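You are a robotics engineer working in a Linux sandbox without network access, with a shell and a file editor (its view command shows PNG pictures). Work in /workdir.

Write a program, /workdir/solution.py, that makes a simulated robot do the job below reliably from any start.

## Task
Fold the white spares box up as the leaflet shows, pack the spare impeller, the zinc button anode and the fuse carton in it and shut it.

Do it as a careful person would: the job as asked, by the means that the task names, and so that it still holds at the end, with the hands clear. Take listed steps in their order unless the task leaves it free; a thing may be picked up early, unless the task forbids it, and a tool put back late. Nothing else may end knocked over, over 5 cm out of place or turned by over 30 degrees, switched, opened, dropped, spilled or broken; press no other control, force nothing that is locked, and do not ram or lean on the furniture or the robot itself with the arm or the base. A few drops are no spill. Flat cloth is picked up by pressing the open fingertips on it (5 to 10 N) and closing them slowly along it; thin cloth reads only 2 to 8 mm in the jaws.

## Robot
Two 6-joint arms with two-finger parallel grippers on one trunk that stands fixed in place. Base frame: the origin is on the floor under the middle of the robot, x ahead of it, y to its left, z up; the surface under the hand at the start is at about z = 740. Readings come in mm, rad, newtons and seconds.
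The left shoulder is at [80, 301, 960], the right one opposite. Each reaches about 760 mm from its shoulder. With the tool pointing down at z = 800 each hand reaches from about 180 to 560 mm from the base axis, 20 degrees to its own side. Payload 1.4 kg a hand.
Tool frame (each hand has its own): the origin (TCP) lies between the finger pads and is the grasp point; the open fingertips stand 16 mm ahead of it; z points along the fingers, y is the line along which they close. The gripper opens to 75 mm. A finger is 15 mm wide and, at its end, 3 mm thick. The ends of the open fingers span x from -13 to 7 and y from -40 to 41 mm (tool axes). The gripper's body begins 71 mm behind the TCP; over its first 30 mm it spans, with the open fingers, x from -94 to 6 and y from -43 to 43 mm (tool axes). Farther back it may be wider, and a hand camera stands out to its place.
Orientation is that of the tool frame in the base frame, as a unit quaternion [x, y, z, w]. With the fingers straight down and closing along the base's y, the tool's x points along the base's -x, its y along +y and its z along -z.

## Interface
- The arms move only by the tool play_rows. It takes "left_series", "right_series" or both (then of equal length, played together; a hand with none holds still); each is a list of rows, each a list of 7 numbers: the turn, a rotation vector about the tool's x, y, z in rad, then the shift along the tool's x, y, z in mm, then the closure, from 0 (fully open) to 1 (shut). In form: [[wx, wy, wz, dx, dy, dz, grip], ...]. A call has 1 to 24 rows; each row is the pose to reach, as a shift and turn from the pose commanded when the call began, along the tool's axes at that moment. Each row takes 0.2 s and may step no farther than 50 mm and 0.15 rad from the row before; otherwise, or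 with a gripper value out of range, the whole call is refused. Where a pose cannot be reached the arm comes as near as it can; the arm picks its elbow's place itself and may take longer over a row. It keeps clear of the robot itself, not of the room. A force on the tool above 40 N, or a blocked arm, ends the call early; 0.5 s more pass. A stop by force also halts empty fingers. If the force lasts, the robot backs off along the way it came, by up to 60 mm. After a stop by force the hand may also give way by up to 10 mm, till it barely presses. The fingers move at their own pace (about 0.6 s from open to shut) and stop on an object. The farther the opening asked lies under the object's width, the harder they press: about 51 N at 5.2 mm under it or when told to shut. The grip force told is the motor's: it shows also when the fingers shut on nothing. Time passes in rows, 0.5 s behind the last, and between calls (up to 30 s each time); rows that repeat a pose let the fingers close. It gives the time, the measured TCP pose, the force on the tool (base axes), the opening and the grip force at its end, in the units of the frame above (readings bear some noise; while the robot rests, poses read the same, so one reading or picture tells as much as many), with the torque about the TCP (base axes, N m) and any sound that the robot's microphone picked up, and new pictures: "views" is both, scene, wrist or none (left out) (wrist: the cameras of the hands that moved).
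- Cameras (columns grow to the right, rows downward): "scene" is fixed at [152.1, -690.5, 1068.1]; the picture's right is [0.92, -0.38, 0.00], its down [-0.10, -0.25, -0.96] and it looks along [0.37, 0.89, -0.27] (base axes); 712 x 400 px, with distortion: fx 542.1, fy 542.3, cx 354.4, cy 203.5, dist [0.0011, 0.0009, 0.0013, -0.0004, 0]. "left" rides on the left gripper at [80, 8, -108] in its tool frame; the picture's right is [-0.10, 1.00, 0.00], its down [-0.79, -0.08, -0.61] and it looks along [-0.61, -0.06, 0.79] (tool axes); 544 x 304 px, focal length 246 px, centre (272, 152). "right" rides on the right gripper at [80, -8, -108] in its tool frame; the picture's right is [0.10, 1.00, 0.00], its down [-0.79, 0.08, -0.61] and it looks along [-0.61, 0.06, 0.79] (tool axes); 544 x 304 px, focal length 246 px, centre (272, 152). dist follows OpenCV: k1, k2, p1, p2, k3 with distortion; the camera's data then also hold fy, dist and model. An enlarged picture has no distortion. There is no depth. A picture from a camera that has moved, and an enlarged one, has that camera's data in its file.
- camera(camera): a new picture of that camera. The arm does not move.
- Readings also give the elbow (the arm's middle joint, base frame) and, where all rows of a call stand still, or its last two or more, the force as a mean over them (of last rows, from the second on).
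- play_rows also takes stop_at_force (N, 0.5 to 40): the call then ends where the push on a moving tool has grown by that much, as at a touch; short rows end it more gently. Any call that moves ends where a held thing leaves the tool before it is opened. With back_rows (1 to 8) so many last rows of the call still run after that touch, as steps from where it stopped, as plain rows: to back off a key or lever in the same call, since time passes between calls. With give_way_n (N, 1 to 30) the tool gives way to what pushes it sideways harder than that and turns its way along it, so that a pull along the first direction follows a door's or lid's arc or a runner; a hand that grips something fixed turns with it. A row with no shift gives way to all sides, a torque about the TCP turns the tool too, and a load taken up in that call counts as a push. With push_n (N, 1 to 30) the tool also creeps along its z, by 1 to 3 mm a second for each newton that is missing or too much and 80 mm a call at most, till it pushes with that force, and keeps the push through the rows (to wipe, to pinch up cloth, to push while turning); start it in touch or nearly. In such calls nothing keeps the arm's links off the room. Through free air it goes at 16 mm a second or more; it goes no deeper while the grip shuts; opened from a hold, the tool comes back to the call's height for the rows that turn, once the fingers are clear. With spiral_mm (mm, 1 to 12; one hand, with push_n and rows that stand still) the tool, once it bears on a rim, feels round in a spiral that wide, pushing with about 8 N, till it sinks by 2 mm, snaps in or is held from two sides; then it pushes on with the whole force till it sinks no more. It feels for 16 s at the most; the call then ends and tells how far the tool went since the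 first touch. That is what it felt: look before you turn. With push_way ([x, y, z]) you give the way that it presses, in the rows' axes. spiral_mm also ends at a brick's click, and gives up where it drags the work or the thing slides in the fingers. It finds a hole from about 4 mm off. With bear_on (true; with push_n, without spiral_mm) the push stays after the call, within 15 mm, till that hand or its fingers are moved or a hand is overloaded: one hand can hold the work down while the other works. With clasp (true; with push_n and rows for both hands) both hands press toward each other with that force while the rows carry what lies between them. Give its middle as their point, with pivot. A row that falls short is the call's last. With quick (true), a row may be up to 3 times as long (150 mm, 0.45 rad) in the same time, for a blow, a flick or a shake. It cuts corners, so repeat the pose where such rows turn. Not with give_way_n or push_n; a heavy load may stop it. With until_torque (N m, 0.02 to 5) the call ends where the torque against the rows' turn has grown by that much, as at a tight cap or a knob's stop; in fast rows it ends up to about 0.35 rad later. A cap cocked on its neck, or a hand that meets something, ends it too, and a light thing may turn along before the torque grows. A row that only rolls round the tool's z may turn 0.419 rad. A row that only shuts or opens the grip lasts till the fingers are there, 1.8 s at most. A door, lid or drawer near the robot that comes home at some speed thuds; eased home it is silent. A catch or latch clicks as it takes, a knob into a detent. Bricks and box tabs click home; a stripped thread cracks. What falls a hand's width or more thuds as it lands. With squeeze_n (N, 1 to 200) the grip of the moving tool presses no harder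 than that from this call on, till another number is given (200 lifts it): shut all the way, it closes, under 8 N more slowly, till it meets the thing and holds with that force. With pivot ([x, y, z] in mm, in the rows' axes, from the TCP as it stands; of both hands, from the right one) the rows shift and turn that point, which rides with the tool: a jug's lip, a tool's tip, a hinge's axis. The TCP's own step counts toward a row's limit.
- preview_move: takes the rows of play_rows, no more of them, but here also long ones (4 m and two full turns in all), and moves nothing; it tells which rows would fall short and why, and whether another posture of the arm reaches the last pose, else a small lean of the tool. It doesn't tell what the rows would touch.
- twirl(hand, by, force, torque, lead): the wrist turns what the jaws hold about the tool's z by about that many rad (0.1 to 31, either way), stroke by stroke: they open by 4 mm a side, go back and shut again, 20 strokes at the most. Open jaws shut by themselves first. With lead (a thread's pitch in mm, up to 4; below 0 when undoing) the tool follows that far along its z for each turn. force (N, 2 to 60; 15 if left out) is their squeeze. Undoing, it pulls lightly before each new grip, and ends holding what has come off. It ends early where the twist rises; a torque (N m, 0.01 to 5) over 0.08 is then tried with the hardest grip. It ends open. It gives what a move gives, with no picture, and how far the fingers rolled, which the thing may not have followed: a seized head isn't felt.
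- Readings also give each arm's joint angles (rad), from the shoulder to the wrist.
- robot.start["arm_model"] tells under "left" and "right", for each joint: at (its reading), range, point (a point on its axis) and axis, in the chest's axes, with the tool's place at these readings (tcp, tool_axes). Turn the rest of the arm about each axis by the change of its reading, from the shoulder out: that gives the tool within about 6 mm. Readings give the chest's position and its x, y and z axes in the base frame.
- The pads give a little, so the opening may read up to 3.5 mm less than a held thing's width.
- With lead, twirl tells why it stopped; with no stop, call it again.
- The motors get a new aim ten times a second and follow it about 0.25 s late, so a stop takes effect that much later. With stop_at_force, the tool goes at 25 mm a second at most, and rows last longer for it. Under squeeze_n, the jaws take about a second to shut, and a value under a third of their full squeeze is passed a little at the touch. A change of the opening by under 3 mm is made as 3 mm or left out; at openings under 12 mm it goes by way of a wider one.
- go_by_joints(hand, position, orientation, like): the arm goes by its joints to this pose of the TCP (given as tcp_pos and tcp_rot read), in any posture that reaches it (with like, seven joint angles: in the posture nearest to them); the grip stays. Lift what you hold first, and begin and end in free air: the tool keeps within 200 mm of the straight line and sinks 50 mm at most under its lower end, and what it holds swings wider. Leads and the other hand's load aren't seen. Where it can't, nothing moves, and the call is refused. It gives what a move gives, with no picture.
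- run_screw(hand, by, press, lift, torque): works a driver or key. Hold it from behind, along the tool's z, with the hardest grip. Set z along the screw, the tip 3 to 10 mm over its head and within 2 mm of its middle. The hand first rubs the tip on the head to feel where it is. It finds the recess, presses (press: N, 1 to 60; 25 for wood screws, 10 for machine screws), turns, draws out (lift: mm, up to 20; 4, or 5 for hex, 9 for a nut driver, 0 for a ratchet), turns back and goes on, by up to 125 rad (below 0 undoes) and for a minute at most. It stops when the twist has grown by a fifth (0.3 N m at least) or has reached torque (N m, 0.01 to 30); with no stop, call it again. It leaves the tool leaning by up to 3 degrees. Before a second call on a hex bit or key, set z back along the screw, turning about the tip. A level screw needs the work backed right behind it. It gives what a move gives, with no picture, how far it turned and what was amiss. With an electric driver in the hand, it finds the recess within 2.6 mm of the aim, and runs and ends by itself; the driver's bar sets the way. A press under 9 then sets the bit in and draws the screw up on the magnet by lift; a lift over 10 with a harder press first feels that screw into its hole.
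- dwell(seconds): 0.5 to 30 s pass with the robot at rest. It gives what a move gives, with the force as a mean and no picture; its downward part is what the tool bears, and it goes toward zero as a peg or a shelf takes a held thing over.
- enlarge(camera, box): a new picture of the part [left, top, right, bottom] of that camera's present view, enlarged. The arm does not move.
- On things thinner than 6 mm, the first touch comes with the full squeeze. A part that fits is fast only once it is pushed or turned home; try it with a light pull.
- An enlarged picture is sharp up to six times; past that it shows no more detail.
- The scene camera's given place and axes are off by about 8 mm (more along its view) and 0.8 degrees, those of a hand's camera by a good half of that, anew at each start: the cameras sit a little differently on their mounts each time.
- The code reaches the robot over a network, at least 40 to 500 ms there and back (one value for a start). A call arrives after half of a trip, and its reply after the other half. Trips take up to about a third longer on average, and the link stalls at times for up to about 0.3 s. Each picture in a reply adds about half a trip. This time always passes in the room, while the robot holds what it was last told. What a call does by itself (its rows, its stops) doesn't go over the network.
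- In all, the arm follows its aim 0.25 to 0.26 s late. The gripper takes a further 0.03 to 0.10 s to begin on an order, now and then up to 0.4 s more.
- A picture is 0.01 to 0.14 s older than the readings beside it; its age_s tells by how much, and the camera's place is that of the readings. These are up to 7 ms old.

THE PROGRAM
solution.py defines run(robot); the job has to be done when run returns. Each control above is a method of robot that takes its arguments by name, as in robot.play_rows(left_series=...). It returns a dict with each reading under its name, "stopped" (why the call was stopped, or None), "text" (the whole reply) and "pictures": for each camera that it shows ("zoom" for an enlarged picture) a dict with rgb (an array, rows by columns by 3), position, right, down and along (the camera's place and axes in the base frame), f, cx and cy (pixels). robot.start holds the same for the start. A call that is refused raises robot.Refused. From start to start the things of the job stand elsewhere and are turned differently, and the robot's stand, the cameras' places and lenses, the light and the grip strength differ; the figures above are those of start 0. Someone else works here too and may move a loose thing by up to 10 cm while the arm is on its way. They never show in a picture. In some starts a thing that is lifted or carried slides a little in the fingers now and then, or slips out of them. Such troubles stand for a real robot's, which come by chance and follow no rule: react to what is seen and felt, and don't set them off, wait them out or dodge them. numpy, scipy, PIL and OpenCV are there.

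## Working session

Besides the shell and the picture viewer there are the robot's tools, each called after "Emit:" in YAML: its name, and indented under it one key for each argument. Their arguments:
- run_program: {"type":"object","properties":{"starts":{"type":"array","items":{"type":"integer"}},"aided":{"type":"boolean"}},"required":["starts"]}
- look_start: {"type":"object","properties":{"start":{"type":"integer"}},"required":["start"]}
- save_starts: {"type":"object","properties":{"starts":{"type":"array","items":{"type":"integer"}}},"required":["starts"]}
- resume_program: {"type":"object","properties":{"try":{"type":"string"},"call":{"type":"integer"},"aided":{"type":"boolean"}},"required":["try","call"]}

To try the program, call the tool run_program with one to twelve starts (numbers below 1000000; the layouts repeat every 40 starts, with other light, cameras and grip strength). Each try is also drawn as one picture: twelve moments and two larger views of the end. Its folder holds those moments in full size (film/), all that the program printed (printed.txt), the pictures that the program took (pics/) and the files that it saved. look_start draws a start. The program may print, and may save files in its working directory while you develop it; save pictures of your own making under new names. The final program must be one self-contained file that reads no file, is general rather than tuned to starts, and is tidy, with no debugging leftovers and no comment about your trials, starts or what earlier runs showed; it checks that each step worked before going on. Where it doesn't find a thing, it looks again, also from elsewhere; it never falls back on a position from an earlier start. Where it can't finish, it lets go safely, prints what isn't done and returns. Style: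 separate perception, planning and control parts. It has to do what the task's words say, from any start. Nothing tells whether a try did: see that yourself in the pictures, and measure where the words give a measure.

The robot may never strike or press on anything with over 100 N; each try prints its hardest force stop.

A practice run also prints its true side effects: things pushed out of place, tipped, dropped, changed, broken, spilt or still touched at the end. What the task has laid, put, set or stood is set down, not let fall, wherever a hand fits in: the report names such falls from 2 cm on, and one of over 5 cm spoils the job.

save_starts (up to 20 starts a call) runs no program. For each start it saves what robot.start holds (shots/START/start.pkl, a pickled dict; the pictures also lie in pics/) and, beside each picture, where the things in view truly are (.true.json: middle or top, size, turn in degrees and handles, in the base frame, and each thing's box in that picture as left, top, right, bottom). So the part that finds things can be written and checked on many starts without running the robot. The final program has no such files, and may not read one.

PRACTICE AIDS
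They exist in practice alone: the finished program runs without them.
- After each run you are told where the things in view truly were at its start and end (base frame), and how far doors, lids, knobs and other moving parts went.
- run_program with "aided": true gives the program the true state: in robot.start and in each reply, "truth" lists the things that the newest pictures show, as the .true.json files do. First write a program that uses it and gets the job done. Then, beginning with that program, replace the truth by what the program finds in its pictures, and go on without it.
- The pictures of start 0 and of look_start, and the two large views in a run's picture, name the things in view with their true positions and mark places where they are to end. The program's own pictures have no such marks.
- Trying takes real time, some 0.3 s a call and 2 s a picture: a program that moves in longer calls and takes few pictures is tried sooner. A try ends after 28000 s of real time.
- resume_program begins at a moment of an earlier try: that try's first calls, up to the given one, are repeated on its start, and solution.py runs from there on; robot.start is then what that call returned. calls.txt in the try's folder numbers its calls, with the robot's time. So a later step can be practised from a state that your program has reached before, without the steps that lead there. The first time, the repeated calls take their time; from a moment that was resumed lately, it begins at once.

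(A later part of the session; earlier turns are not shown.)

```bash
cd /workdir && cat src/e_planb.py
```

```text
# ----- The strokes of each step ----------------------------------------------

SHUT, OPEN = 1.0, 0.0
NO_PUSH = np.zeros(3)
KEEP = 0.6  # the part of its deepest fold that a crease keeps once it has been held
HOLD_TIME = 14.0
ONE_PLY, DOUBLE_WALL = (1.0, 9.0), (5.5, 15.0)  # what the jaws read on them


def closure(width):
    return float(np.clip(1 - width / OPENING, 0, 1))


class Aim:
    """What a hand is to do: its true pose, the force its tip exerts, and its closure."""

    def __init__(self, T, push=NO_PUSH, grip=None):
        self.T, self.push, self.grip = T, np.asarray(push, float), grip


def as_aim(aim):
    return aim if isinstance(aim, Aim) else Aim(aim)


# ways: {hand: aims}; step: mm a row; free: a way through free air; reads: what the jaws must read afterwards;
# hold: seconds to wait then; insist: push on sideways till the hands have got there.
Stroke = collections.namedtuple("Stroke", "ways step free squeeze reads hold insist", defaults=(30.0, False, None, None, 0.0, False))


class Script:
    """The strokes of one step for a hand, and the angles at which they should leave the creases."""

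    def __init__(self, hand, result=()):
        self.hand, self.result, self.strokes = hand, dict(result), []

    def reach(self, T, grip, by=25.0):
        self.strokes.append(Stroke({self.hand: [Aim(backed(T, by), grip=grip)]}, free=True))
        if by:
            self.move([T], 15)

    def move(self, aims, step=30.0, helper=None, **options):
        ways = {hand: list(map(as_aim, way)) for hand, way in ((self.hand, aims), (opposite(self.hand), helper)) if way}
        self.strokes.append(Stroke(ways, step, **options))

    def pinch(self, T, squeeze, before=()):
        self.move([*before, Aim(T, grip=closure(13)), T, Aim(T, grip=SHUT), T, T, T], 12, squeeze=squeeze, reads=ONE_PLY)

    def poses(self):
        """Every (hand, pose, opening) that the script names."""
        grips = dict.fromkeys(HANDS, SHUT)
        for stroke in self.strokes:
            for hand, aims in stroke.ways.items():
                for aim in aims:
                    grips[hand] = grips[hand] if aim.grip is None else aim.grip
                    yield hand, aim.T, OPENING * (1 - grips[hand])


def hold_floor(box, hand, v, lean, force):
    """Shut fingertips press the card down, so far from the middle toward the hand's own end."""
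    own = 1 if hand == box.front_hand else -1
    T = placed(box.tilt(own * box.v, 0, lean * own), (6, 0, 16), box.spot(0, own * v, CARD))
    script = Script(hand)
    script.reach(shifted(T, 8 * Z), SHUT)
    script.move([T, Aim(T, -force * Z)], 5)
    return script


def raise_side(box, sign, force=4.0):
    """Lift the flat front ear by the friction of a pad on its edge, take hold of it and swing the side up."""
    side, ear = "side" + ends(sign), "front ear" + ends(sign)
    out, v, width, top = sign * box.place[:3, 0], box.v, 40.0, 140.0
    inward = -20 if sign == box.far else 20
    first = box.tilt(-box.u, inward, 8)
    pad = (6 * np.sign(-first[2, 0]), width / 2 * np.sign(first[:, 1] @ v), 16)

    def at_edge(r, angle, lean):
        hinge = carry(box.place, (sign * 124, -EAR_HINGE, 0))
        return placed(box.tilt(-box.u, inward, lean), pad, hinge + r * (cosd(angle) * v + sind(angle) * Z))

    def held(angle, bend, torque=0.0):
        prefer = unit(-Z + np.tan(np.radians(np.interp(angle, [0, 90], [20, 12]))) * out - 0.3 * v)
        normal = box.panel(ear, **{side: angle, ear: max(bend, -13)})[:3, 2]
        z = unit(prefer - normal * (prefer @ normal))
        point = carry(box.panel(ear, **{side: angle, ear: bend}), (sign * 128, -119, CARD / 2))
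        arm = point - carry(box.place, (sign * HALF_X, 0, CARD / 2))
        arm -= v * (arm @ v)
        return Aim(placed(axes(z, box.far * np.cross(normal, z)), (0, 0, 6), point), torque * turn(sign * v, -10) @ np.cross(sign * v, arm) / (arm @ arm))

    script, start = Script(box.front_hand, {side: 77.0, ear: 0.0}), at_edge(EAR + 9, 0, 8)
    script.reach(shifted(start, 10 * Z), closure(width))
    script.move([shifted(start, 3 * Z), Aim(start, -2 * Z), Aim(at_edge(EAR, 0, 8), -2 * Z - v),
                 Aim(at_edge(EAR - 2, 0, 8), -2 * Z - force * v)], 5)
    script.move([Aim(at_edge(EAR - 3, k, 8 - k / 2), -force * (cosd(k) * v + sind(k) * Z)
                     + min(0.05 * k, 1) * (cosd(k) * Z - sind(k) * v)) for k in range(4, 33, 4)], 4)
    script.move([at_edge(EAR, 32, -8), at_edge(EAR + 14, 28, 0), at_edge(EAR + 14, 10, 25)], 8)
    script.move([shifted(at_edge(r, 0, 30), 1.5 * Z) for r in (EAR + 12, EAR - 5)]
                + [at_edge(r, k, 30) for r, k in ((52, 5), (50, 15), (47, 28), (43, 45), (40, 60))], 5)
    script.pinch(held(0, 60).T, 20)
    script.move([held(k, 60, np.interp(k, [0, 20, 50], [0, 260, 380])) for k in range(10, 81, 10)], 8, reads=ONE_PLY)
    script.move([held(85, k, 130) for k in (45, 30, 15, 0, -5)], 8)
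    script.move([held(k, np.interp(k, [110, 155], [-3, -25]), 180) for k in np.linspace(95, top, 5)], 8, reads=ONE_PLY, hold=HOLD_TIME)
    T = held(87, 0).T
    script.move([held(k, np.interp(k, [110, 155], [0, -25])) for k in (128, 115, 100)] + [T, Aim(T, grip=closure(26)), T, backed(T, 45)], 12)
    return script


def press_side(box, sign, top=153.0):
    """Bend a raised side far inward with a fingertip, so that it stays upright when let go."""
    side, out, rot = "side" + ends(sign), sign * box.place[:3, 0], box.tilt(box.v, 0, 25)

    def pressing(angle, torque=0.0, radius=42.0):
        beyond = (WALL if angle < 90 else radius) * cosd(angle) + 4.5 * sind(angle)
        point = box.spot(0, 40, CARD / 2 + radius * sind(angle) - CARD / 2 * cosd(angle)) + (HALF_X + beyond) * out
        inward = cosd(max(angle, 90)) * Z - sind(max(angle, 90)) * out
        return Aim(placed(rot, (6, 0, 16), point), torque / radius * unit(inward - 0.2 * Z * (angle > 115)))

    script, begin = Script(box.front_hand, {side: 88.0, "front ear" + ends(sign): -12.0, "back ear" + ends(sign): -12.0}), box.angles[side]
    script.reach(shifted(pressing(begin).T, 14 * out), SHUT)
    script.move([pressing(k, np.interp(k, [begin, 130, 136, 148], [0, 190, 220, 380])) for k in np.linspace(begin, top, 11)], 8, hold=HOLD_TIME)
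    script.move([pressing(k) for k in np.linspace(top - 8, 85, 5)] + [shifted(pressing(85).T, 10 * out + k * Z) for k in (0, 30)], 10)
    return script


def fold_ear(box, end, sign, width=34.0, top=146.0):
    """Take an ear of a standing side from above and roll it in."""
    side, ear, along = "side" + ends(sign), f"{end} ear{ends(sign)}", -1 if end == "front" else 1

    def held(angle):
        P = box.panel(ear, **{side: 89, ear: max(angle, 0 if sign == box.far else 25)})
        point = carry(box.panel(ear, **{side: 89, ear: angle}), (sign * 140, along * (EAR_HINGE + 43), CARD / 2))
        return placed(axes(-sign * P[:3, 0], P[:3, 1] * along * sign * box.far) @ turn(Y, -10 * (sign == box.far)), (0, 0, 6), point)

    script, begin, rest = Script(box.front_hand if end == "front" else box.lid_hand, {ear: KEEP * top}), box.angles[ear], KEEP * top
    script.reach(backed(held(begin), 35), closure(width))
    script.pinch(held(max(begin, 30)), 25, [held(begin)])
    script.move([held(k) for k in np.linspace(max(begin, 30), top, 12)[1:]], 10, reads=ONE_PLY, hold=HOLD_TIME)
    T = held(rest)
    script.move([held(k) for k in np.linspace(top, rest, 6)[1:]] + [Aim(T, grip=closure(20)), T, backed(T, 40)], 10)
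    return script


def on_arc(box, end, radius, angle, lean, width=40.0, outer=True):
    """The pose with the outer or inner fingertip on an arc about the front (1) or back (-1) wall's crease."""
    rot = box.tilt(-box.u, 0, lean * end)
    tip = (0, (width / 2 if outer else -width / 2 - 3) * np.sign(rot[:, 1] @ box.v) * end, 16)
    return placed(rot, tip, box.spot(0, end * (HALF_Y + radius * cosd(angle)), radius * sind(angle)))


def raise_front(box, force=7.0):
    """Lift the flat front end by the friction of a pad on its edge, and crease the front wall."""
    length, v = WALL + WALL_TOP + INNER, box.v

    def lifted(k):
        T = on_arc(box, 1, length - np.interp(k, [0, 24, 40], [3, 5, 6]), k, np.interp(k, [0, 12, 24, 40], [8, 3, 3, 12]))
        return Aim(T, min(force, 270 / (length * sind(k))) * (0.15 * Z - v))

    script, start = Script(box.front_hand, {"front": 38.0}), on_arc(box, 1, length + 9, 0, 8)
    script.reach(shifted(start, 10 * Z), closure(40))
    script.move([shifted(start, 3 * Z), Aim(start, -2 * Z), Aim(on_arc(box, 1, length, 0, 8), -2 * Z - v),
                 Aim(on_arc(box, 1, length - 2, 0, 8), -2 * Z - force * v)], 5)
    script.move([lifted(k) for k in np.arange(3, 40, 3)], 5)
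    script.move([Aim(on_arc(box, 1, *k), -2 * v) for k in ((100, 45, 18), (95, 55, 20), (92, 65, 20), (92, 75, 20), (92, 86, 20))], 6)
    script.move([on_arc(box, 1, 95, k, 20) for k in (75, 60, 45)] + [shifted(on_arc(box, 1, 95, 42, 20), 50 * Z)], 10)
    return script


def astride(box, inner, outer, z, lean=0.0, down=0.0, inward=0.0):
    """The fingers astride the front wall, with their pads at these places along v."""
    rot = box.tilt(-box.u, 0, lean)
    tip = (0, (inner - outer) / 2 * np.sign(rot[:, 1] @ box.v), 16)
    return Aim(placed(rot, tip, box.spot(0, inner, z)), -down * Z - inward * box.v, closure(outer - inner))


def roll_over(box):
    """One finger stands the front wall up and rolls the wall top and the inner wall over, into the box."""
    script = Script(box.front_hand, {"front": 89.0, "top": 96.0, "inner": 62.0})
    begin = box.angles["front"]
    rise = [on_arc(box, 1, r, k, 25, 60, False) for r, k in ((150, begin + 4), (130, begin - 11), (100, begin - 5), (100, 55), (102, 75))]
    script.reach(rise[0], closure(60))
    script.move(rise[1:] + [astride(box, 72, 132, 102, 25, 0, 2)], 10, squeeze=40)
    for part in (((55, 115, 97, 20, 2, 2.5), (42, 102, 86, 15, 4, 2), (34, 94, 73, 10, 5.5, 1), (31, 88, 63, 5, 6)),
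                 ((31, 86, 55, 5, 7), (31, 84, 48, 5, 8), (33, 82, 40, 5, 8), (37, 80, 32, 5, 6)),
                 ((40, 79, 22, 3, 4), (42, 79, 10, 0, 1), (50, 79, 10))):
        script.move([astride(box, *k) for k in part for _ in range(2)], 5)
    return script


def straddle_wall(box):
    script = Script(box.front_hand)
    script.reach(astride(box, 40, 86, 10).T, closure(46), 65)
    return script


def squeeze_wall(box):
    """Squeeze the double wall at its foot, so that the inner wall's tabs come over their slots."""
    script, T = Script(box.front_hand, {"front": 90.0, "top": 80.0, "inner": 99.0}), astride(box, 66, 78, 9).T
    script.move([Aim(T, -2 * Z)] * 2 + [Aim(T, grip=SHUT)] * 6, squeeze=200, reads=DOUBLE_WALL, hold=6)
    script.move([Aim(T, grip=closure(26))] * 4)
    return script


def push_inner_wall(box):
    """One finger pushes the inner wall's foot outward and down."""
    script = Script(box.front_hand, {"front": 90.0, "top": 80.0, "inner": 99.0})
    script.move([astride(box, 60, 92, 12)] + [astride(box, 68, 100, 12, inward=-f) for f in (5, 11, 16, 16, 16)], 5)
    script.move([astride(box, 68, 100, 6, inward=-15)] * 3 + [astride(box, 68, 100, 6), astride(box, 62, 82, 9)], 5)
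    return script


def press_wall_top(box):
    script = Script(box.front_hand, {"front": 90.0, "top": 90.0, "inner": 89.0})
    T = placed(box.tilt(box.v), TIP, box.spot(0, 70, 57))
    script.reach(shifted(T, 10 * Z), SHUT)
    script.move([Aim(T, -f * Z) for f in (3, 8, 14, 20, 26) for _ in range(2)], 5, hold=3)
    script.move([T, shifted(T, 40 * Z)], 10)
    return script


def front_grip(box, tipped=0.0):
    """The pose that has the front wall between the pads, with the tray tipped forward by so much."""
    T = placed(box.tilt(-box.u), TIP, box.spot(0, 73.2, 22))
    return about(box.spot(0, 78, 0), turn(np.cross(Z, box.v), tipped)) @ T


def hold_front(box):
    script, T = Script(box.front_hand), front_grip(box)
    script.reach(T, closure(32), 55)
    script.move([Aim(T, grip=SHUT), T, T, T, Aim(T, -8 * Z)], squeeze=200, reads=DOUBLE_WALL)
    return script


def raise_lid(box):
    """Tip the tray so that a finger gets under the lid's end, take hold of it and crease the back wall."""
    def held(back, lid):
        P = box.panel("lid", back=back, lid=lid)
        return placed(axes(-P[:3, 1], -box.u), TIP, carry(P, (0, HALF_Y + WALL + LID - 18, CARD / 2)))

    def under(radius, angle):
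        return on_arc(box, -1, radius, angle, 45, 70)

    script = Script(box.lid_hand, {"back": 39.0, "lid": 5.0, "flap": -4.0})
    script.reach(under(285, 3), closure(70))
    script.move([], 5, [Aim(front_grip(box, k), -4 * Z) for k in (3, 6)])
    script.move([under(260, 2.5), under(222, 3)], 10)
    script.move([], 5, [Aim(front_grip(box, k), -8 * Z) for k in (3, -1)])
    script.move([under(*k) for k in ((220, 10), (216, 20), (210, 30), (205, 38), (178, 39))], 12)
    script.pinch(held(33, 12), 200)
    script.move([held(k, np.interp(k, [33, 60], [12, 0])) for k in np.linspace(40, 94, 9)], 12, reads=ONE_PLY, hold=HOLD_TIME)
    T = held(41, 20)
    script.move([held(*k) for k in ((80, 8), (70, 22), (58, 38), (50, 52), (48, 52), (44, 35))]
                + [T, Aim(T, grip=closure(30)), T, backed(T, 85)], 20)
    return script


def fold_wing(box, sign, top=152.0):
    wing, rest = "wing" + ends(sign), 0.59 * top
    slant, least = (5, 0) if sign == box.far else (15, 22)

    def held(angle):
        P = box.panel(wing, **{wing: max(angle, least)})
        rot = axes(-cosd(slant) * P[:3, 1] - sind(slant) * sign * P[:3, 0], -sign * P[:3, 0])
        return placed(rot, (0, 0, 6), carry(box.panel(wing, **{wing: angle}), (sign * (WING_HINGE + 36), 241, CARD / 2)))

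    script, begin = Script(box.lid_hand, {wing: rest}), box.angles[wing]
    script.reach(backed(held(begin), 25), closure(34), 15)
    script.pinch(held(max(begin, least)), 200, [held(begin)])
    script.move([held(k) for k in np.linspace(max(begin, least), top, 13)[1:]], 10, reads=ONE_PLY, hold=HOLD_TIME)
    T = held(rest)
    script.move([held(k) for k in np.linspace(top, rest, 6)[1:]] + [Aim(T, grip=closure(22)), T, backed(T, 45)], 10)
    return script


def fold_flap(box, top=125.0, slant=22.0):
    """Roll the flap over; the lid is lowered meanwhile to keep the wrist within its range."""
    back, lid, begin, rest = box.angles["back"], box.angles["lid"], box.angles["flap"], 0.59 * top

    def held(angle, rise=None):
        rise = np.interp(angle, [0, 40, 80, 100, 115, 130], [1, 0.96, 0.8, 0.64, 0.5, 0.4]) if rise is None else rise
        P = box.panel("flap", back=back * rise, lid=lid * rise, flap=angle)
        rot = axes(-cosd(slant) * P[:3, 1] + sind(slant) * box.u, -box.u)
        return placed(rot, (0, 0, 6), carry(P, (0, HALF_Y + WALL + LID + 26, CARD / 2)))

    script, T = Script(box.lid_hand, {"flap": rest, "back": 24.0, "lid": 15.0}), held(begin, 1)
    script.reach(backed(T, 25), closure(34), 15)
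    script.pinch(T, 200, [T])
    script.move([held(k) for k in np.linspace(begin, top, 13)[1:]], 10, reads=ONE_PLY, hold=HOLD_TIME)
    T = held(rest, 0.9)
    script.move([held(k) for k in np.linspace(top, rest, 6)[1:-1]] + [T, Aim(T, grip=closure(26)), T, backed(T, 45)], 10)
    return script


def on_lid(box, back, lid, s=98.0, force=0.0, off=0.0, ahead=0.0):
    """Shut fingertips on the outside of the lid, so far from its crease."""
    P, rot = box.panel("lid", back=back, lid=lid), box.tilt(-box.u, 0, -np.interp(lid + back, [110, 170], [48, 36]))
    tip = (0, 3 * np.sign(rot[:, 1] @ box.v) * cosd(min(lid + back, 180) / 2), 16)
    return Aim(placed(rot, tip, carry(P, (0, HALF_Y + WALL + s, -off))), force * P[:3, 2] + ahead * box.v, SHUT)


def from_front(box, point, lean=32.0):
    """The pose with the back of the shut fingertips at this point, from the front."""
    rot = box.tilt(-box.u, 0, lean)
    return placed(rot, (0, -3 * np.sign(rot[:, 1] @ box.v), 16), point)


def on_flap(box, lid, flap, r, force=0.0, off=0.0):
    """Shut fingertips on the outside of the flap, so far from its crease."""
    P = box.panel("flap", back=90, lid=lid, flap=flap)
    return Aim(from_front(box, carry(P, (0, HALF_Y + WALL + LID + r, -off))), force * P[:3, 2], SHUT)


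def stop_in_front(box):
    """Fingertips on the table before the front wall keep the box from sliding."""
    script, T = Script(box.front_hand), from_front(box, box.spot(0, 81, 4), 40)
    script.reach(shifted(T, 10 * box.v + 8 * Z), SHUT)
    script.move([shifted(T, 2 * Z), Aim(T, -6 * Z)], 4)
    return script


def bring_lid_over(box):
    back, lid = box.angles["back"], box.angles["lid"]
    script, upright = Script(box.lid_hand, {"back": 90.0, "lid": 62.0}), max(lid + 4, 20)
    script.reach(on_lid(box, back, lid, 126, off=14).T, SHUT)
    script.move([on_lid(box, back + s * (90 - back), lid + s * (upright - lid), 125, 1.5 * s) for s in np.linspace(0.1, 1, 5)], 10)
    script.move([on_lid(box, 90, upright + s * (62 - upright), 125 - 30 * s, 2 + 0.6 * s, ahead=-0.5) for s in np.linspace(0.2, 1, 5)], 6)
    return script


def tuck_flap(box):
    """One hand bends the flap in, while the other lowers the lid till the flap is behind the inner wall."""
    script, flap = Script(box.front_hand, {"back": 90.0, "lid": 79.0, "flap": 95.0}), box.angles["flap"]
    T = from_front(box, box.spot(0, 81, 4), 40)
    script.move([T, shifted(T, 25 * box.v + 15 * Z), shifted(on_flap(box, 62, flap, 32, off=12).T, 15 * box.v), on_flap(box, 62, flap, 32, off=8)], 10)
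    for lid, flap, r, force in ((62, 88, 32, 1.5), (63, 102, 32, 2.5), (67, 116, 32, 3.5), (73, 115, 31, 3.5), (79, 109, 26, 4)):
        script.move([on_flap(box, lid, flap, r, force)] * 2, 4, [on_lid(box, 90, lid, force=2.8, ahead=0.4 * force)])
    T = on_flap(box, 79, 100, 22).T
    script.move([T, backed(T, 15), shifted(backed(T, 50), 15 * box.v)], 6, [on_lid(box, 90, 80, force=3.5, ahead=1)])
    return script
```

```bash
cd /workdir && cat src/f_control.py src/d_seec.py
```

```text
# =============================================================================
# Control
# =============================================================================

DRAG = np.radians([0.2, 0.45, 0.35, 0.3, 0.3, 0.3])  # how far friction leaves each joint behind
FIRM = 30.0  # N, as the motors read it


class Arms:
    """Moves the hands to true poses, and keeps track of what the motors were told."""

    def __init__(self, robot):
        self.robot, self.reply = robot, robot.start
        self.model = {h: ArmModel(h, robot.start) for h in HANDS}
        self.told = {h: self.joints(h) for h in HANDS}
        self.wanted = {h: self.joints(h) for h in HANDS}
        self.push = {h: NO_PUSH for h in HANDS}
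        self.grip = {h: closure(self.width(h)) for h in HANDS}
        self.trim = {h: np.zeros(6) for h in HANDS}
        self.lead = {h: np.zeros(6) for h in HANDS}
        self.scene_pose, self.clicks, self.adrift = None, 0, set()

    def joints(self, hand):
        return joints_read(hand, self.reply)

    def width(self, hand):
        return self.reply[hand + "_grip_width"]

    def at(self, hand):
        """The true pose of the tool."""
        return self.model[hand].tool(self.joints(hand))

    def goal(self, hand):
        """The true pose that the tool is to have."""
        return self.model[hand].tool(self.wanted[hand])

    def hands(self):
        return {hand: (self.at(hand), self.width(hand)) for hand in HANDS}

    def felt(self, hand):
        """The force that the fingertip exerts, from how far the soft joints have given way."""
        give = self.told[hand] - self.trim[hand] - self.joints(hand)
        spring = tip_jacobian(hand, self.joints(hand)).T / STIFFNESS[:, None]
        return np.linalg.lstsq(spring / DRAG[:, None], give / DRAG, rcond=None)[0]

    def orders(self, hand, rows):
        """Rows of [joints, push, closure, motor angles, lead], allowing for the joints' give and friction."""
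        lead, before = self.lead[hand], self.wanted[hand]
        out = [(before, self.push[hand], self.grip[hand], self.told[hand], lead)]
        for q, push, grip in rows:
            lead, before = np.clip(lead + 4 * (q - before), -DRAG, DRAG), q
            give = tip_jacobian(hand, q).T @ push / STIFFNESS if push.any() else 0.0
            out.append((q, push, grip, np.clip(q + self.trim[hand] + lead + give, JOINT_LOW + 0.004, JOINT_HIGH - 0.004), lead))
        return out

    def in_steps(self, series):
        """The orders for the hands, with rows put in wherever a step would be too long."""
        length = max(map(len, series.values()))
        orders = {h: self.orders(h, rows + rows[-1:] * (length - len(rows))) for h, rows in series.items()}
        out = {h: [] for h in orders}
        for i in range(length):
            for count in range(1, 200):
                parts = {h: [[a + (b - a) * k / count for a, b in zip(*rows[i:i + 2])] for k in range(count + 1)]
                         for h, rows in orders.items()}
                poses = [[forward(h, row[3]) for row in part] for h, part in parts.items()]
                if all(d < 40 and a < 7 for way in poses for d, a in map(gap, way, way[1:])):
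                    break
            for hand, part in parts.items():
                out[hand] += [(*row[:2], orders[hand][i + 1][2], *row[3:]) for row in part[1:]]
        return out

    def send(self, orders, options):
        """Play the rows of one call; returns how many of them were played."""
        arguments = {}
        for hand, rows in orders.items():
            back = inverse(forward(hand, self.told[hand]))
            steps = [(back @ forward(hand, row[3]), row[2]) for row in rows]
            arguments[hand + "_series"] = [[*map(float, spin_of(D[:3, :3])), *map(float, D[:3, 3]), float(grip)] for D, grip in steps]
        self.reply = self.robot.play_rows(**arguments, **options)
        text = self.reply["text"]
        self.clicks += sum(line.count("click") for line in text.split("\n") if line.startswith("heard"))
        short = {hand: (float(far), np.degrees(float(angle))) for hand, far, angle in
                 re.findall(r"(\w+) hand out of reach.*?short by ([\d.]+) mm and ([\d.]+) rad", text)}
        done = min([len(rows), *map(int, re.findall(r"(?:stopped in |\()row (\d+)", text))])
        for hand, rows in orders.items():
            told = ([self.told[hand]] + [row[3] for row in rows])[max(done - 1, 0)]
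            self.wanted[hand], self.push[hand], self.grip[hand], self.told[hand], self.lead[hand] = rows[max(done - 1, 0)]
            if hand in short:
                step = np.array(gap(forward(hand, told), forward(hand, self.told[hand])))
                missing = min(1.0, np.dot(short[hand], (1, 4)) / (step @ (1, 4) + 1e-6)) * (self.told[hand] - told)
                self.told[hand], self.wanted[hand] = self.told[hand] - missing, self.wanted[hand] - missing
                self.adrift.add(hand)
        if any(far > 8 or angle > 4 for far, angle in short.values()) and not self.reply["stopped"]:
            raise Hitch(f"the {' and '.join(short)} arm cannot get there")
        return done

    def take_up(self, hand):
        """Go on from where the hand has truly got to."""
        self.told[hand] = self.wanted[hand] = self.joints(hand)
        self.push[hand], self.lead[hand] = NO_PUSH, np.zeros(6)
        self.adrift.add(hand)

    def anchor(self, hand):
        """Name the pose of a hand in free air afresh, after the robot has changed it by itself."""
        T = forward(hand, self.told[hand])
        try:
            self.reply = self.robot.go_by_joints(hand=hand, position=T[:3, 3].tolist(), like=list(self.reply[hand + "_joint angles"]),
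                                                 orientation=Rotation.from_matrix(T[:3, :3]).as_quat().tolist())
            self.adrift.discard(hand)
        except self.robot.Refused:
            pass

    def play(self, series, **options):
        """Play {hand: [(joints, push, closure)]}."""
        orders = self.in_steps(series)
        length = len(next(iter(orders.values())))
        size = -(-length // -(-length // 24))
        done = self.send({h: rows[:size] for h, rows in orders.items()}, options)
        if self.reply["stopped"]:
            self.after_stop(self.reply["stopped"], series)
            done = min(done, length - 1)
        if done < length:
            self.play({h: [row[:3] for row in rows[done:]] for h, rows in orders.items()}, **options)

    def after_stop(self, reason, moving):
        """A stop slackens both arms. If it was harmless, let the hand that holds the work press again, if need be less."""
        holders = {h: (self.wanted[h], self.push[h] * (0.85 if f"({h} hand)" in reason else 1), self.grip[h])
                   for h in HANDS if h not in moving and self.push[h].any()}
        for hand in HANDS:
            self.take_up(hand)
        if "left the tool" not in reason and not any(f"({h} hand)" in reason and -push[2] > 11 for h, (_, push, _) in holders.items()):
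            raise Hitch(reason)
        for hand, (q, push, grip) in holders.items():
            self.play({hand: [(q, s * push, grip) for s in (0, 0.3, 0.6, 0.85, 1, 1)]})

    def line(self, hand, aims, step):
        """Rows along straight lines through the aims (plain poses mean no push)."""
        here, push, grip, rows = self.goal(hand), self.push[hand], self.grip[hand], []
        for aim in map(as_aim, aims):
            grip = grip if aim.grip is None else aim.grip
            distance, angle = gap(here, aim.T)
            change = np.linalg.norm(aim.push - push)
            count = int(max(1, np.ceil(distance / step + change / 3), np.ceil(angle / min(6.0, 2 + step / 2) + change / 3)))
            for s in np.arange(1, count + 1) / count:
                rows.append((self.model[hand].joints_for(blend(here, aim.T, s))[0], push + s * (aim.push - push), grip))
            here, push = aim.T, aim.push
        return rows

    def move(self, ways, step=30.0, **options):
        self.play({h: self.line(h, w, step) for h, w in ways.items()}, **options)

    def swing(self, hand, route, grip, still=3):
        """Go through a list of joint angles, straight in the joints, and come to rest."""
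        self.play({hand: [(q, NO_PUSH, grip) for q in route + route[-1:] * still]})
        if hand in self.adrift:
            self.anchor(hand)

    def ease(self, hand):
        """Lessen a lasting push, if it reads near the force at which the robot stops."""
        over = np.linalg.norm(self.reply[hand + "_wrist_force"]) - FIRM
        if over > 1 and self.push[hand].any():
            self.play({hand: [(self.wanted[hand], self.push[hand] * max(0.5, 1 - over / FIRM), self.grip[hand])] * 2})

    def wait(self, seconds):
        self.reply = self.robot.dwell(seconds=seconds)

    def settle(self, *hands, within=1.0, tries=3):
        """Trim the orders until the tools in free air truly are where they should be."""
        for _ in range(tries):
            off = [h for h in hands if gap(self.at(h), self.goal(h))[0] > within]
            if not off:
                return
            for hand in off:
                self.trim[hand] = np.clip(self.trim[hand] + 0.9 * (self.wanted[hand] - self.joints(hand)), -0.03, 0.03)
            self.play({h: [(self.wanted[h], self.push[h], self.grip[h])] * 2 for h in off})

    def catch_up(self, hands):
        """Push harder sideways while friction holds the hands back."""
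        for _ in range(4):
            lags = {hand: (self.goal(hand) - self.at(hand))[:3, 3] * (1, 1, 0) for hand in hands}
            if max(map(np.linalg.norm, lags.values())) < 2.5:
                return
            self.move({hand: [Aim(self.goal(hand), self.push[hand] + np.clip(0.2 * lag, -2, 2))] * 3 for hand, lag in lags.items()})

    def picture(self, camera):
        """A new picture, with the robot itself masked."""
        picture = Picture(self.robot.camera(camera=camera)["pictures"][camera], camera)
        if camera != "scene":
            picture.joints = solve_arm(camera, picture.pose @ inverse(self.model[camera].mount))[0]
        self.situate(picture)
        picture.hidden = picture.covered(robot_hulls(self.hands(), camera), 4)
        return picture

    def situate(self, picture):
        """Give a picture the true pose of its camera, as well as that is known now."""
        if picture.camera == "scene":
            picture.pose = picture.pose if self.scene_pose is None else self.scene_pose
        else:
            model = self.model[picture.camera]
            picture.pose = model.tool(picture.joints) @ model.camera_mount()




GOOD_FIT = 1.5  # pixels
CAMERA_DOUBT = np.r_[0.8, 0.8, 1.0, np.radians([0.25] * 3)]  # how far a calibrated camera's pose may be off


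def nudged(picture, x):
    picture = copy.copy(picture)
    picture.pose = picture.pose @ nudge(x)
    return picture


class BoxShape:
    """The box at a place and with these creases, as a camera would see it."""

    FACES = [np.array([[(*corner, z) for corner in panel[3]] for z in (0, CARD)]) for panel in PANELS.values()]

    def __init__(self, place, angles):
        self.place, self.angles = place, angles
        self.poses = np.array(list(panel_poses(place, angles).values()))
        P = self.poses[EDGES.panel]
        self.corners = EDGES.corners @ P[:, :3, :3].transpose(0, 2, 1) + P[:, None, :3, 3]
        self.normals, self.middles = np.einsum("nij,nj->ni", P[:, :3, :3], EDGES.normal), self.corners.mean(1)

    def changed(self, names, steps):
        """The shape after steps in x, y, yaw and the named creases."""
        place = on_table(*(np.r_[self.place[:2, 3], yaw_of(self.place)] + steps[:3]))
        return BoxShape(place, {**self.angles, **{name: self.angles[name] + float(step) for name, step in zip(names, steps[3:])}})

    def in_sight(self, eye):
        """Which pieces of edge no panel hides from the eye."""
        points, seen = np.vstack([self.middles + 0.8 * self.normals, eye]), np.ones(len(self.middles), bool)
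        for name, P in zip(PANELS, self.poses):
            local = (points - P[:3, 3]) @ P[:3, :3] - CARD / 2 * Z
            way = local[-1] - local[:-1]
            part = -local[:-1, 2] / (way[:, 2] + 1e-9)
            seen &= (part < 0.003) | (part > 1) | (beside(name, local[:-1] + part[:, None] * way) > 0)
        return seen

    def drawn(self, picture, fine=3):
        """For each pixel, the parts of it that show what is behind the box, and cut edges."""
        def corners(points):
            return np.round(16 * ((np.clip(picture.project(points)[0], -2000, 2000) + 0.5) * fine - 0.5)).astype(np.int32)

        eye, image = picture.pose[:3, 3], np.full((*picture.size[::-1] * fine, 2), (255, 0), np.uint8)
        for faces, P in zip(self.FACES, self.poses):
            for face in corners(carry(P, faces)):
                cv2.fillPoly(image, [face], (0, 0), shift=4)
        shown = EDGES.cut & (((eye - self.middles) * self.normals).sum(1) > 0) & self.in_sight(eye)
        for quad in corners(self.corners[shown]):
            cv2.fillConvexPoly(image, quad, (0, 255), shift=4)
        image = cv2.resize(image, tuple(picture.size), interpolation=cv2.INTER_AREA).astype(np.float32) / 255
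        return image[..., 0], image[..., 1]

    def expected(self, picture, behind, fine=3):
        """How brown each pixel should be."""
        rest, cut = self.drawn(picture, fine)
        return rest * behind + cut * np.maximum(0.7, cv2.dilate(rest * behind, np.ones((5, 5), np.uint8)))

    def knowledge(self, picture, others):
        """How sharply a picture would tell this shape from each of the others (an information matrix)."""
        edges = cv2.morphologyEx(self.expected(picture, 1 - picture.blind, 1), cv2.MORPH_GRADIENT, np.ones((5, 5), np.uint8))
        pixels = picture.project(self.middles)[0]
        good = picture.clear(self.middles) & self.in_sight(picture.pose[:3, 3]) & (sample(edges, pixels) > 0.5)
        along = np.diff(picture.project(self.corners[:, :2])[0], axis=1)[:, 0]
        across = along[:, ::-1] * (1, -1) / np.sqrt(40 * np.linalg.norm(along, axis=1, keepdims=True) + 1e-6)
        moved = [picture.project(other.middles)[0] for other in others] + [nudged(picture, x).project(self.middles)[0] for x in np.diag(CAMERA_DOUBT)]
        J, n = ((np.array(moved) - pixels) * across).sum(-1)[:, good], len(others)
        H = J @ J.T
        return H[:n, :n] - H[:n, n:] @ np.linalg.solve(H[n:, n:] + np.eye(6), H[n:, :n])


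class Doubt:
    """How unsure pictures leave the box's place and the creases that matter, in units of what will do."""

    def __init__(self, shape, subject, loose, pictures):
        names = list(subject) + [name for name in loose if name not in subject]
        self.spread = np.r_[6, 6, 2, [12 if name in subject else 3 for name in names]]
        self.enough = np.r_[1.6, 1.6, 0.6, [3.0] * len(subject)]
        self.shape, self.others = shape, [shape.changed(names, step) for step in np.diag(self.spread / 10)]
        self.known = np.eye(len(self.spread)) + sum(100 * shape.knowledge(picture, self.others) for picture in pictures)

    def left(self, another=None):
        known = self.known if another is None else self.known + 100 * self.shape.knowledge(another, self.others)
        return (self.spread * np.sqrt(np.diag(np.linalg.inv(known))))[:len(self.enough)] / self.enough


class BoxFit:
    """Fits the box's place and creases to pictures, by drawing it and comparing."""

    def __init__(self, pictures, shape):
        self.pictures, self.first, self.shape = list(pictures), shape, shape
        self.behind = [np.where(p.blind > 0, p.classes["brown"], 1) for p in pictures]
        self.errors = np.zeros((len(pictures), 6))

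    def difference(self, k, shape, blur, error=0):
        picture, skip = nudged(self.pictures[k], (self.errors[k] + error) * CAMERA_DOUBT), max(1, int(blur))
        difference = (shape.expected(picture, self.behind[k], 3 if blur < 3 else 1) - picture.classes["brown"]) * (picture.hidden == 0)
        return skip * cv2.GaussianBlur(difference, (0, 0), blur)[::skip, ::skip].ravel()

    def cost(self, shape, blur=2.0):
        return sum(float(np.square(self.difference(k, shape, blur)).sum()) for k in range(len(self.pictures)))

    def refine(self, doubt, blurs):
        """Gauss-Newton steps on ever sharper pictures; doubt tells how unsure each free crease is."""
        names, spread, n = list(doubt), np.r_[25, 25, 8, list(doubt.values())], 3 + len(doubt)
        for blur in blurs:
            steps = np.r_[0.5, 0.5, 0.15, [0.7] * len(names)] * blur
            pairs = [(self.shape.changed(names, step), self.shape.changed(names, -step)) for step in np.diag(steps)]
            g = np.r_[np.r_[0, 0, 0, [self.shape.angles[name] - self.first.angles[name] for name in names]] / spread, self.errors.ravel()]
            H, weight = np.eye(len(g)), 0.2 * blur / max(1, blur / 2) ** 2
            for k in range(len(self.pictures)):
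                J = [(self.difference(k, a, blur) - self.difference(k, b, blur)) * size for (a, b), size in zip(pairs, spread / steps / 2)]
                J += [(self.difference(k, self.shape, blur, e) - self.difference(k, self.shape, blur, -e)) / 2 for e in np.eye(6 * (blur < 3))]
                J, own = np.array(J), np.r_[:n, n + 6 * k:len(J) + 6 * k]
                H[np.ix_(own, own)] += weight * J @ J.T
                g[own] += weight * J @ self.difference(k, self.shape, blur)
            x = -np.linalg.solve(H, g)
            self.shape, self.errors = self.shape.changed(names, spread * x[:n]), self.errors + x[n:].reshape(-1, 6)

    def choose(self, options, blur):
        """Take on the best of these sets of creases; one far from what was expected has to fit clearly better."""
        def rating(shape):
            away = max(abs(shape.angles[name] - self.first.angles[name]) for name in CREASES)
            return self.cost(shape, blur) * blur + min(away, 30.0)

        self.shape = min([self.shape] + [BoxShape(self.shape.place, {**self.shape.angles, **option}) for option in options], key=rating)

    def misfit(self):
        """How far (pixels) the edges in the pictures lie from the drawn ones, on average."""
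        off = length = 0.0
        for k, picture in enumerate(self.pictures):
            edges = cv2.morphologyEx(self.shape.expected(picture, 1.0 - picture.blind), cv2.MORPH_GRADIENT, np.ones((3, 3), np.uint8))
            edges[cv2.dilate(picture.blind, np.ones((5, 5), np.uint8)) > 0] = 0
            near = cv2.dilate(edges, np.ones((15, 15), np.uint8)) > 0.5
            off, length = off + np.abs(self.difference(k, self.shape, 1))[near.ravel()].sum(), length + edges.sum() / 2
        return (off + 300) / (length + 30)


def shifted_box(picture, place, angles):
    """Where the box's outline covers the card best, if it has been pushed away from this place."""
    cell, half, eye = 5.0, 100, picture.pose[:3, 3]
    grid = np.stack(np.meshgrid(*[np.arange(-half, half + 1) * cell] * 2, indexing="ij"), -1)
    points = np.dstack([grid, np.zeros(grid.shape[:2])]) + place[:3, 3]
    pixels, shown = picture.project(points)[0], picture.shows(points)
    card, table = (sample(picture.classes[name].astype(np.float32), pixels) for name in ("neutral", "table"))
    unhidden, open_ground = (shown & (sample(mask, pixels) == 0) for mask in (picture.hidden, picture.blind))
    body = np.zeros(grid.shape[:2], np.uint8)
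    for hull in box_hulls(place, angles):
        cast = eye + (hull - eye) * ((eye[2] - TABLE) / np.maximum(eye[2] - hull[:, 2:], 20))
        cv2.fillConvexPoly(body, cv2.convexHull(np.round((cast - place[:3, 3])[:, 1::-1] / cell + half).astype(np.int32)), 1)
    ring = cv2.dilate(body, np.ones((9, 9), np.uint8)) - body
    found = []
    for yaw in range(-40, 41, 5):
        M = cv2.getRotationMatrix2D((half, half), yaw, 1)
        score = sum(cv2.filter2D(image.astype(np.float32), -1, cv2.warpAffine(kernel.astype(np.float32), M, body.shape),
                                 borderType=cv2.BORDER_CONSTANT) for image, kernel in
                    ((card * open_ground - 2 * table * unhidden, body), ((table - card) * open_ground, ring)))
        score[np.linalg.norm(grid, axis=-1) > 160] = -np.inf
        i = np.unravel_index(score.argmax(), score.shape)
        found.append((float(score[i]) - abs(yaw), *(place[:2, 3] + grid[i]), yaw_of(place) + yaw))
    return on_table(*max(found)[1:])


def locate_box(pictures, place, angles, before, loose):
    """Fit the box. A loose crease may have crept; one that has been worked may be anywhere between its old and new angles."""
    worked = [name for name in CREASES if angles[name] != before[name]]
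    doubt = {**dict.fromkeys(loose, 3.0), **dict.fromkeys(worked, 20.0)}
    partly = [{name: before[name] + s * (angles[name] - before[name]) for name in worked} for s in np.linspace(0, 0.8, 5)]
    fits = []
    for pushed, as_expected in itertools.product((False, True), (True, False)):
        fit = BoxFit(pictures, BoxShape(shifted_box(pictures[0], place, angles) if pushed else place, angles))
        if not as_expected:
            fit.choose(partly, 6)
            if fit.shape.angles == angles:
                continue
        fit.refine({}, (9, 7, 5, 4, 3))
        fit.choose(partly[:5 * bool(worked)], 3)
        for name in worked:
            low, high = sorted((angles[name], before[name]))
            fit.choose([{name: angle} for angle in np.arange(max(low - 20, -15), high + 25, 5.0)], 3)
        fit.refine(doubt, (3, 2, 2))
        fits.append(fit)
        if min(fit.misfit() for fit in fits) < GOOD_FIT * (0.7 if as_expected else 1):
            break
    return min(fits, key=lambda fit: fit.cost(fit.shape))
```

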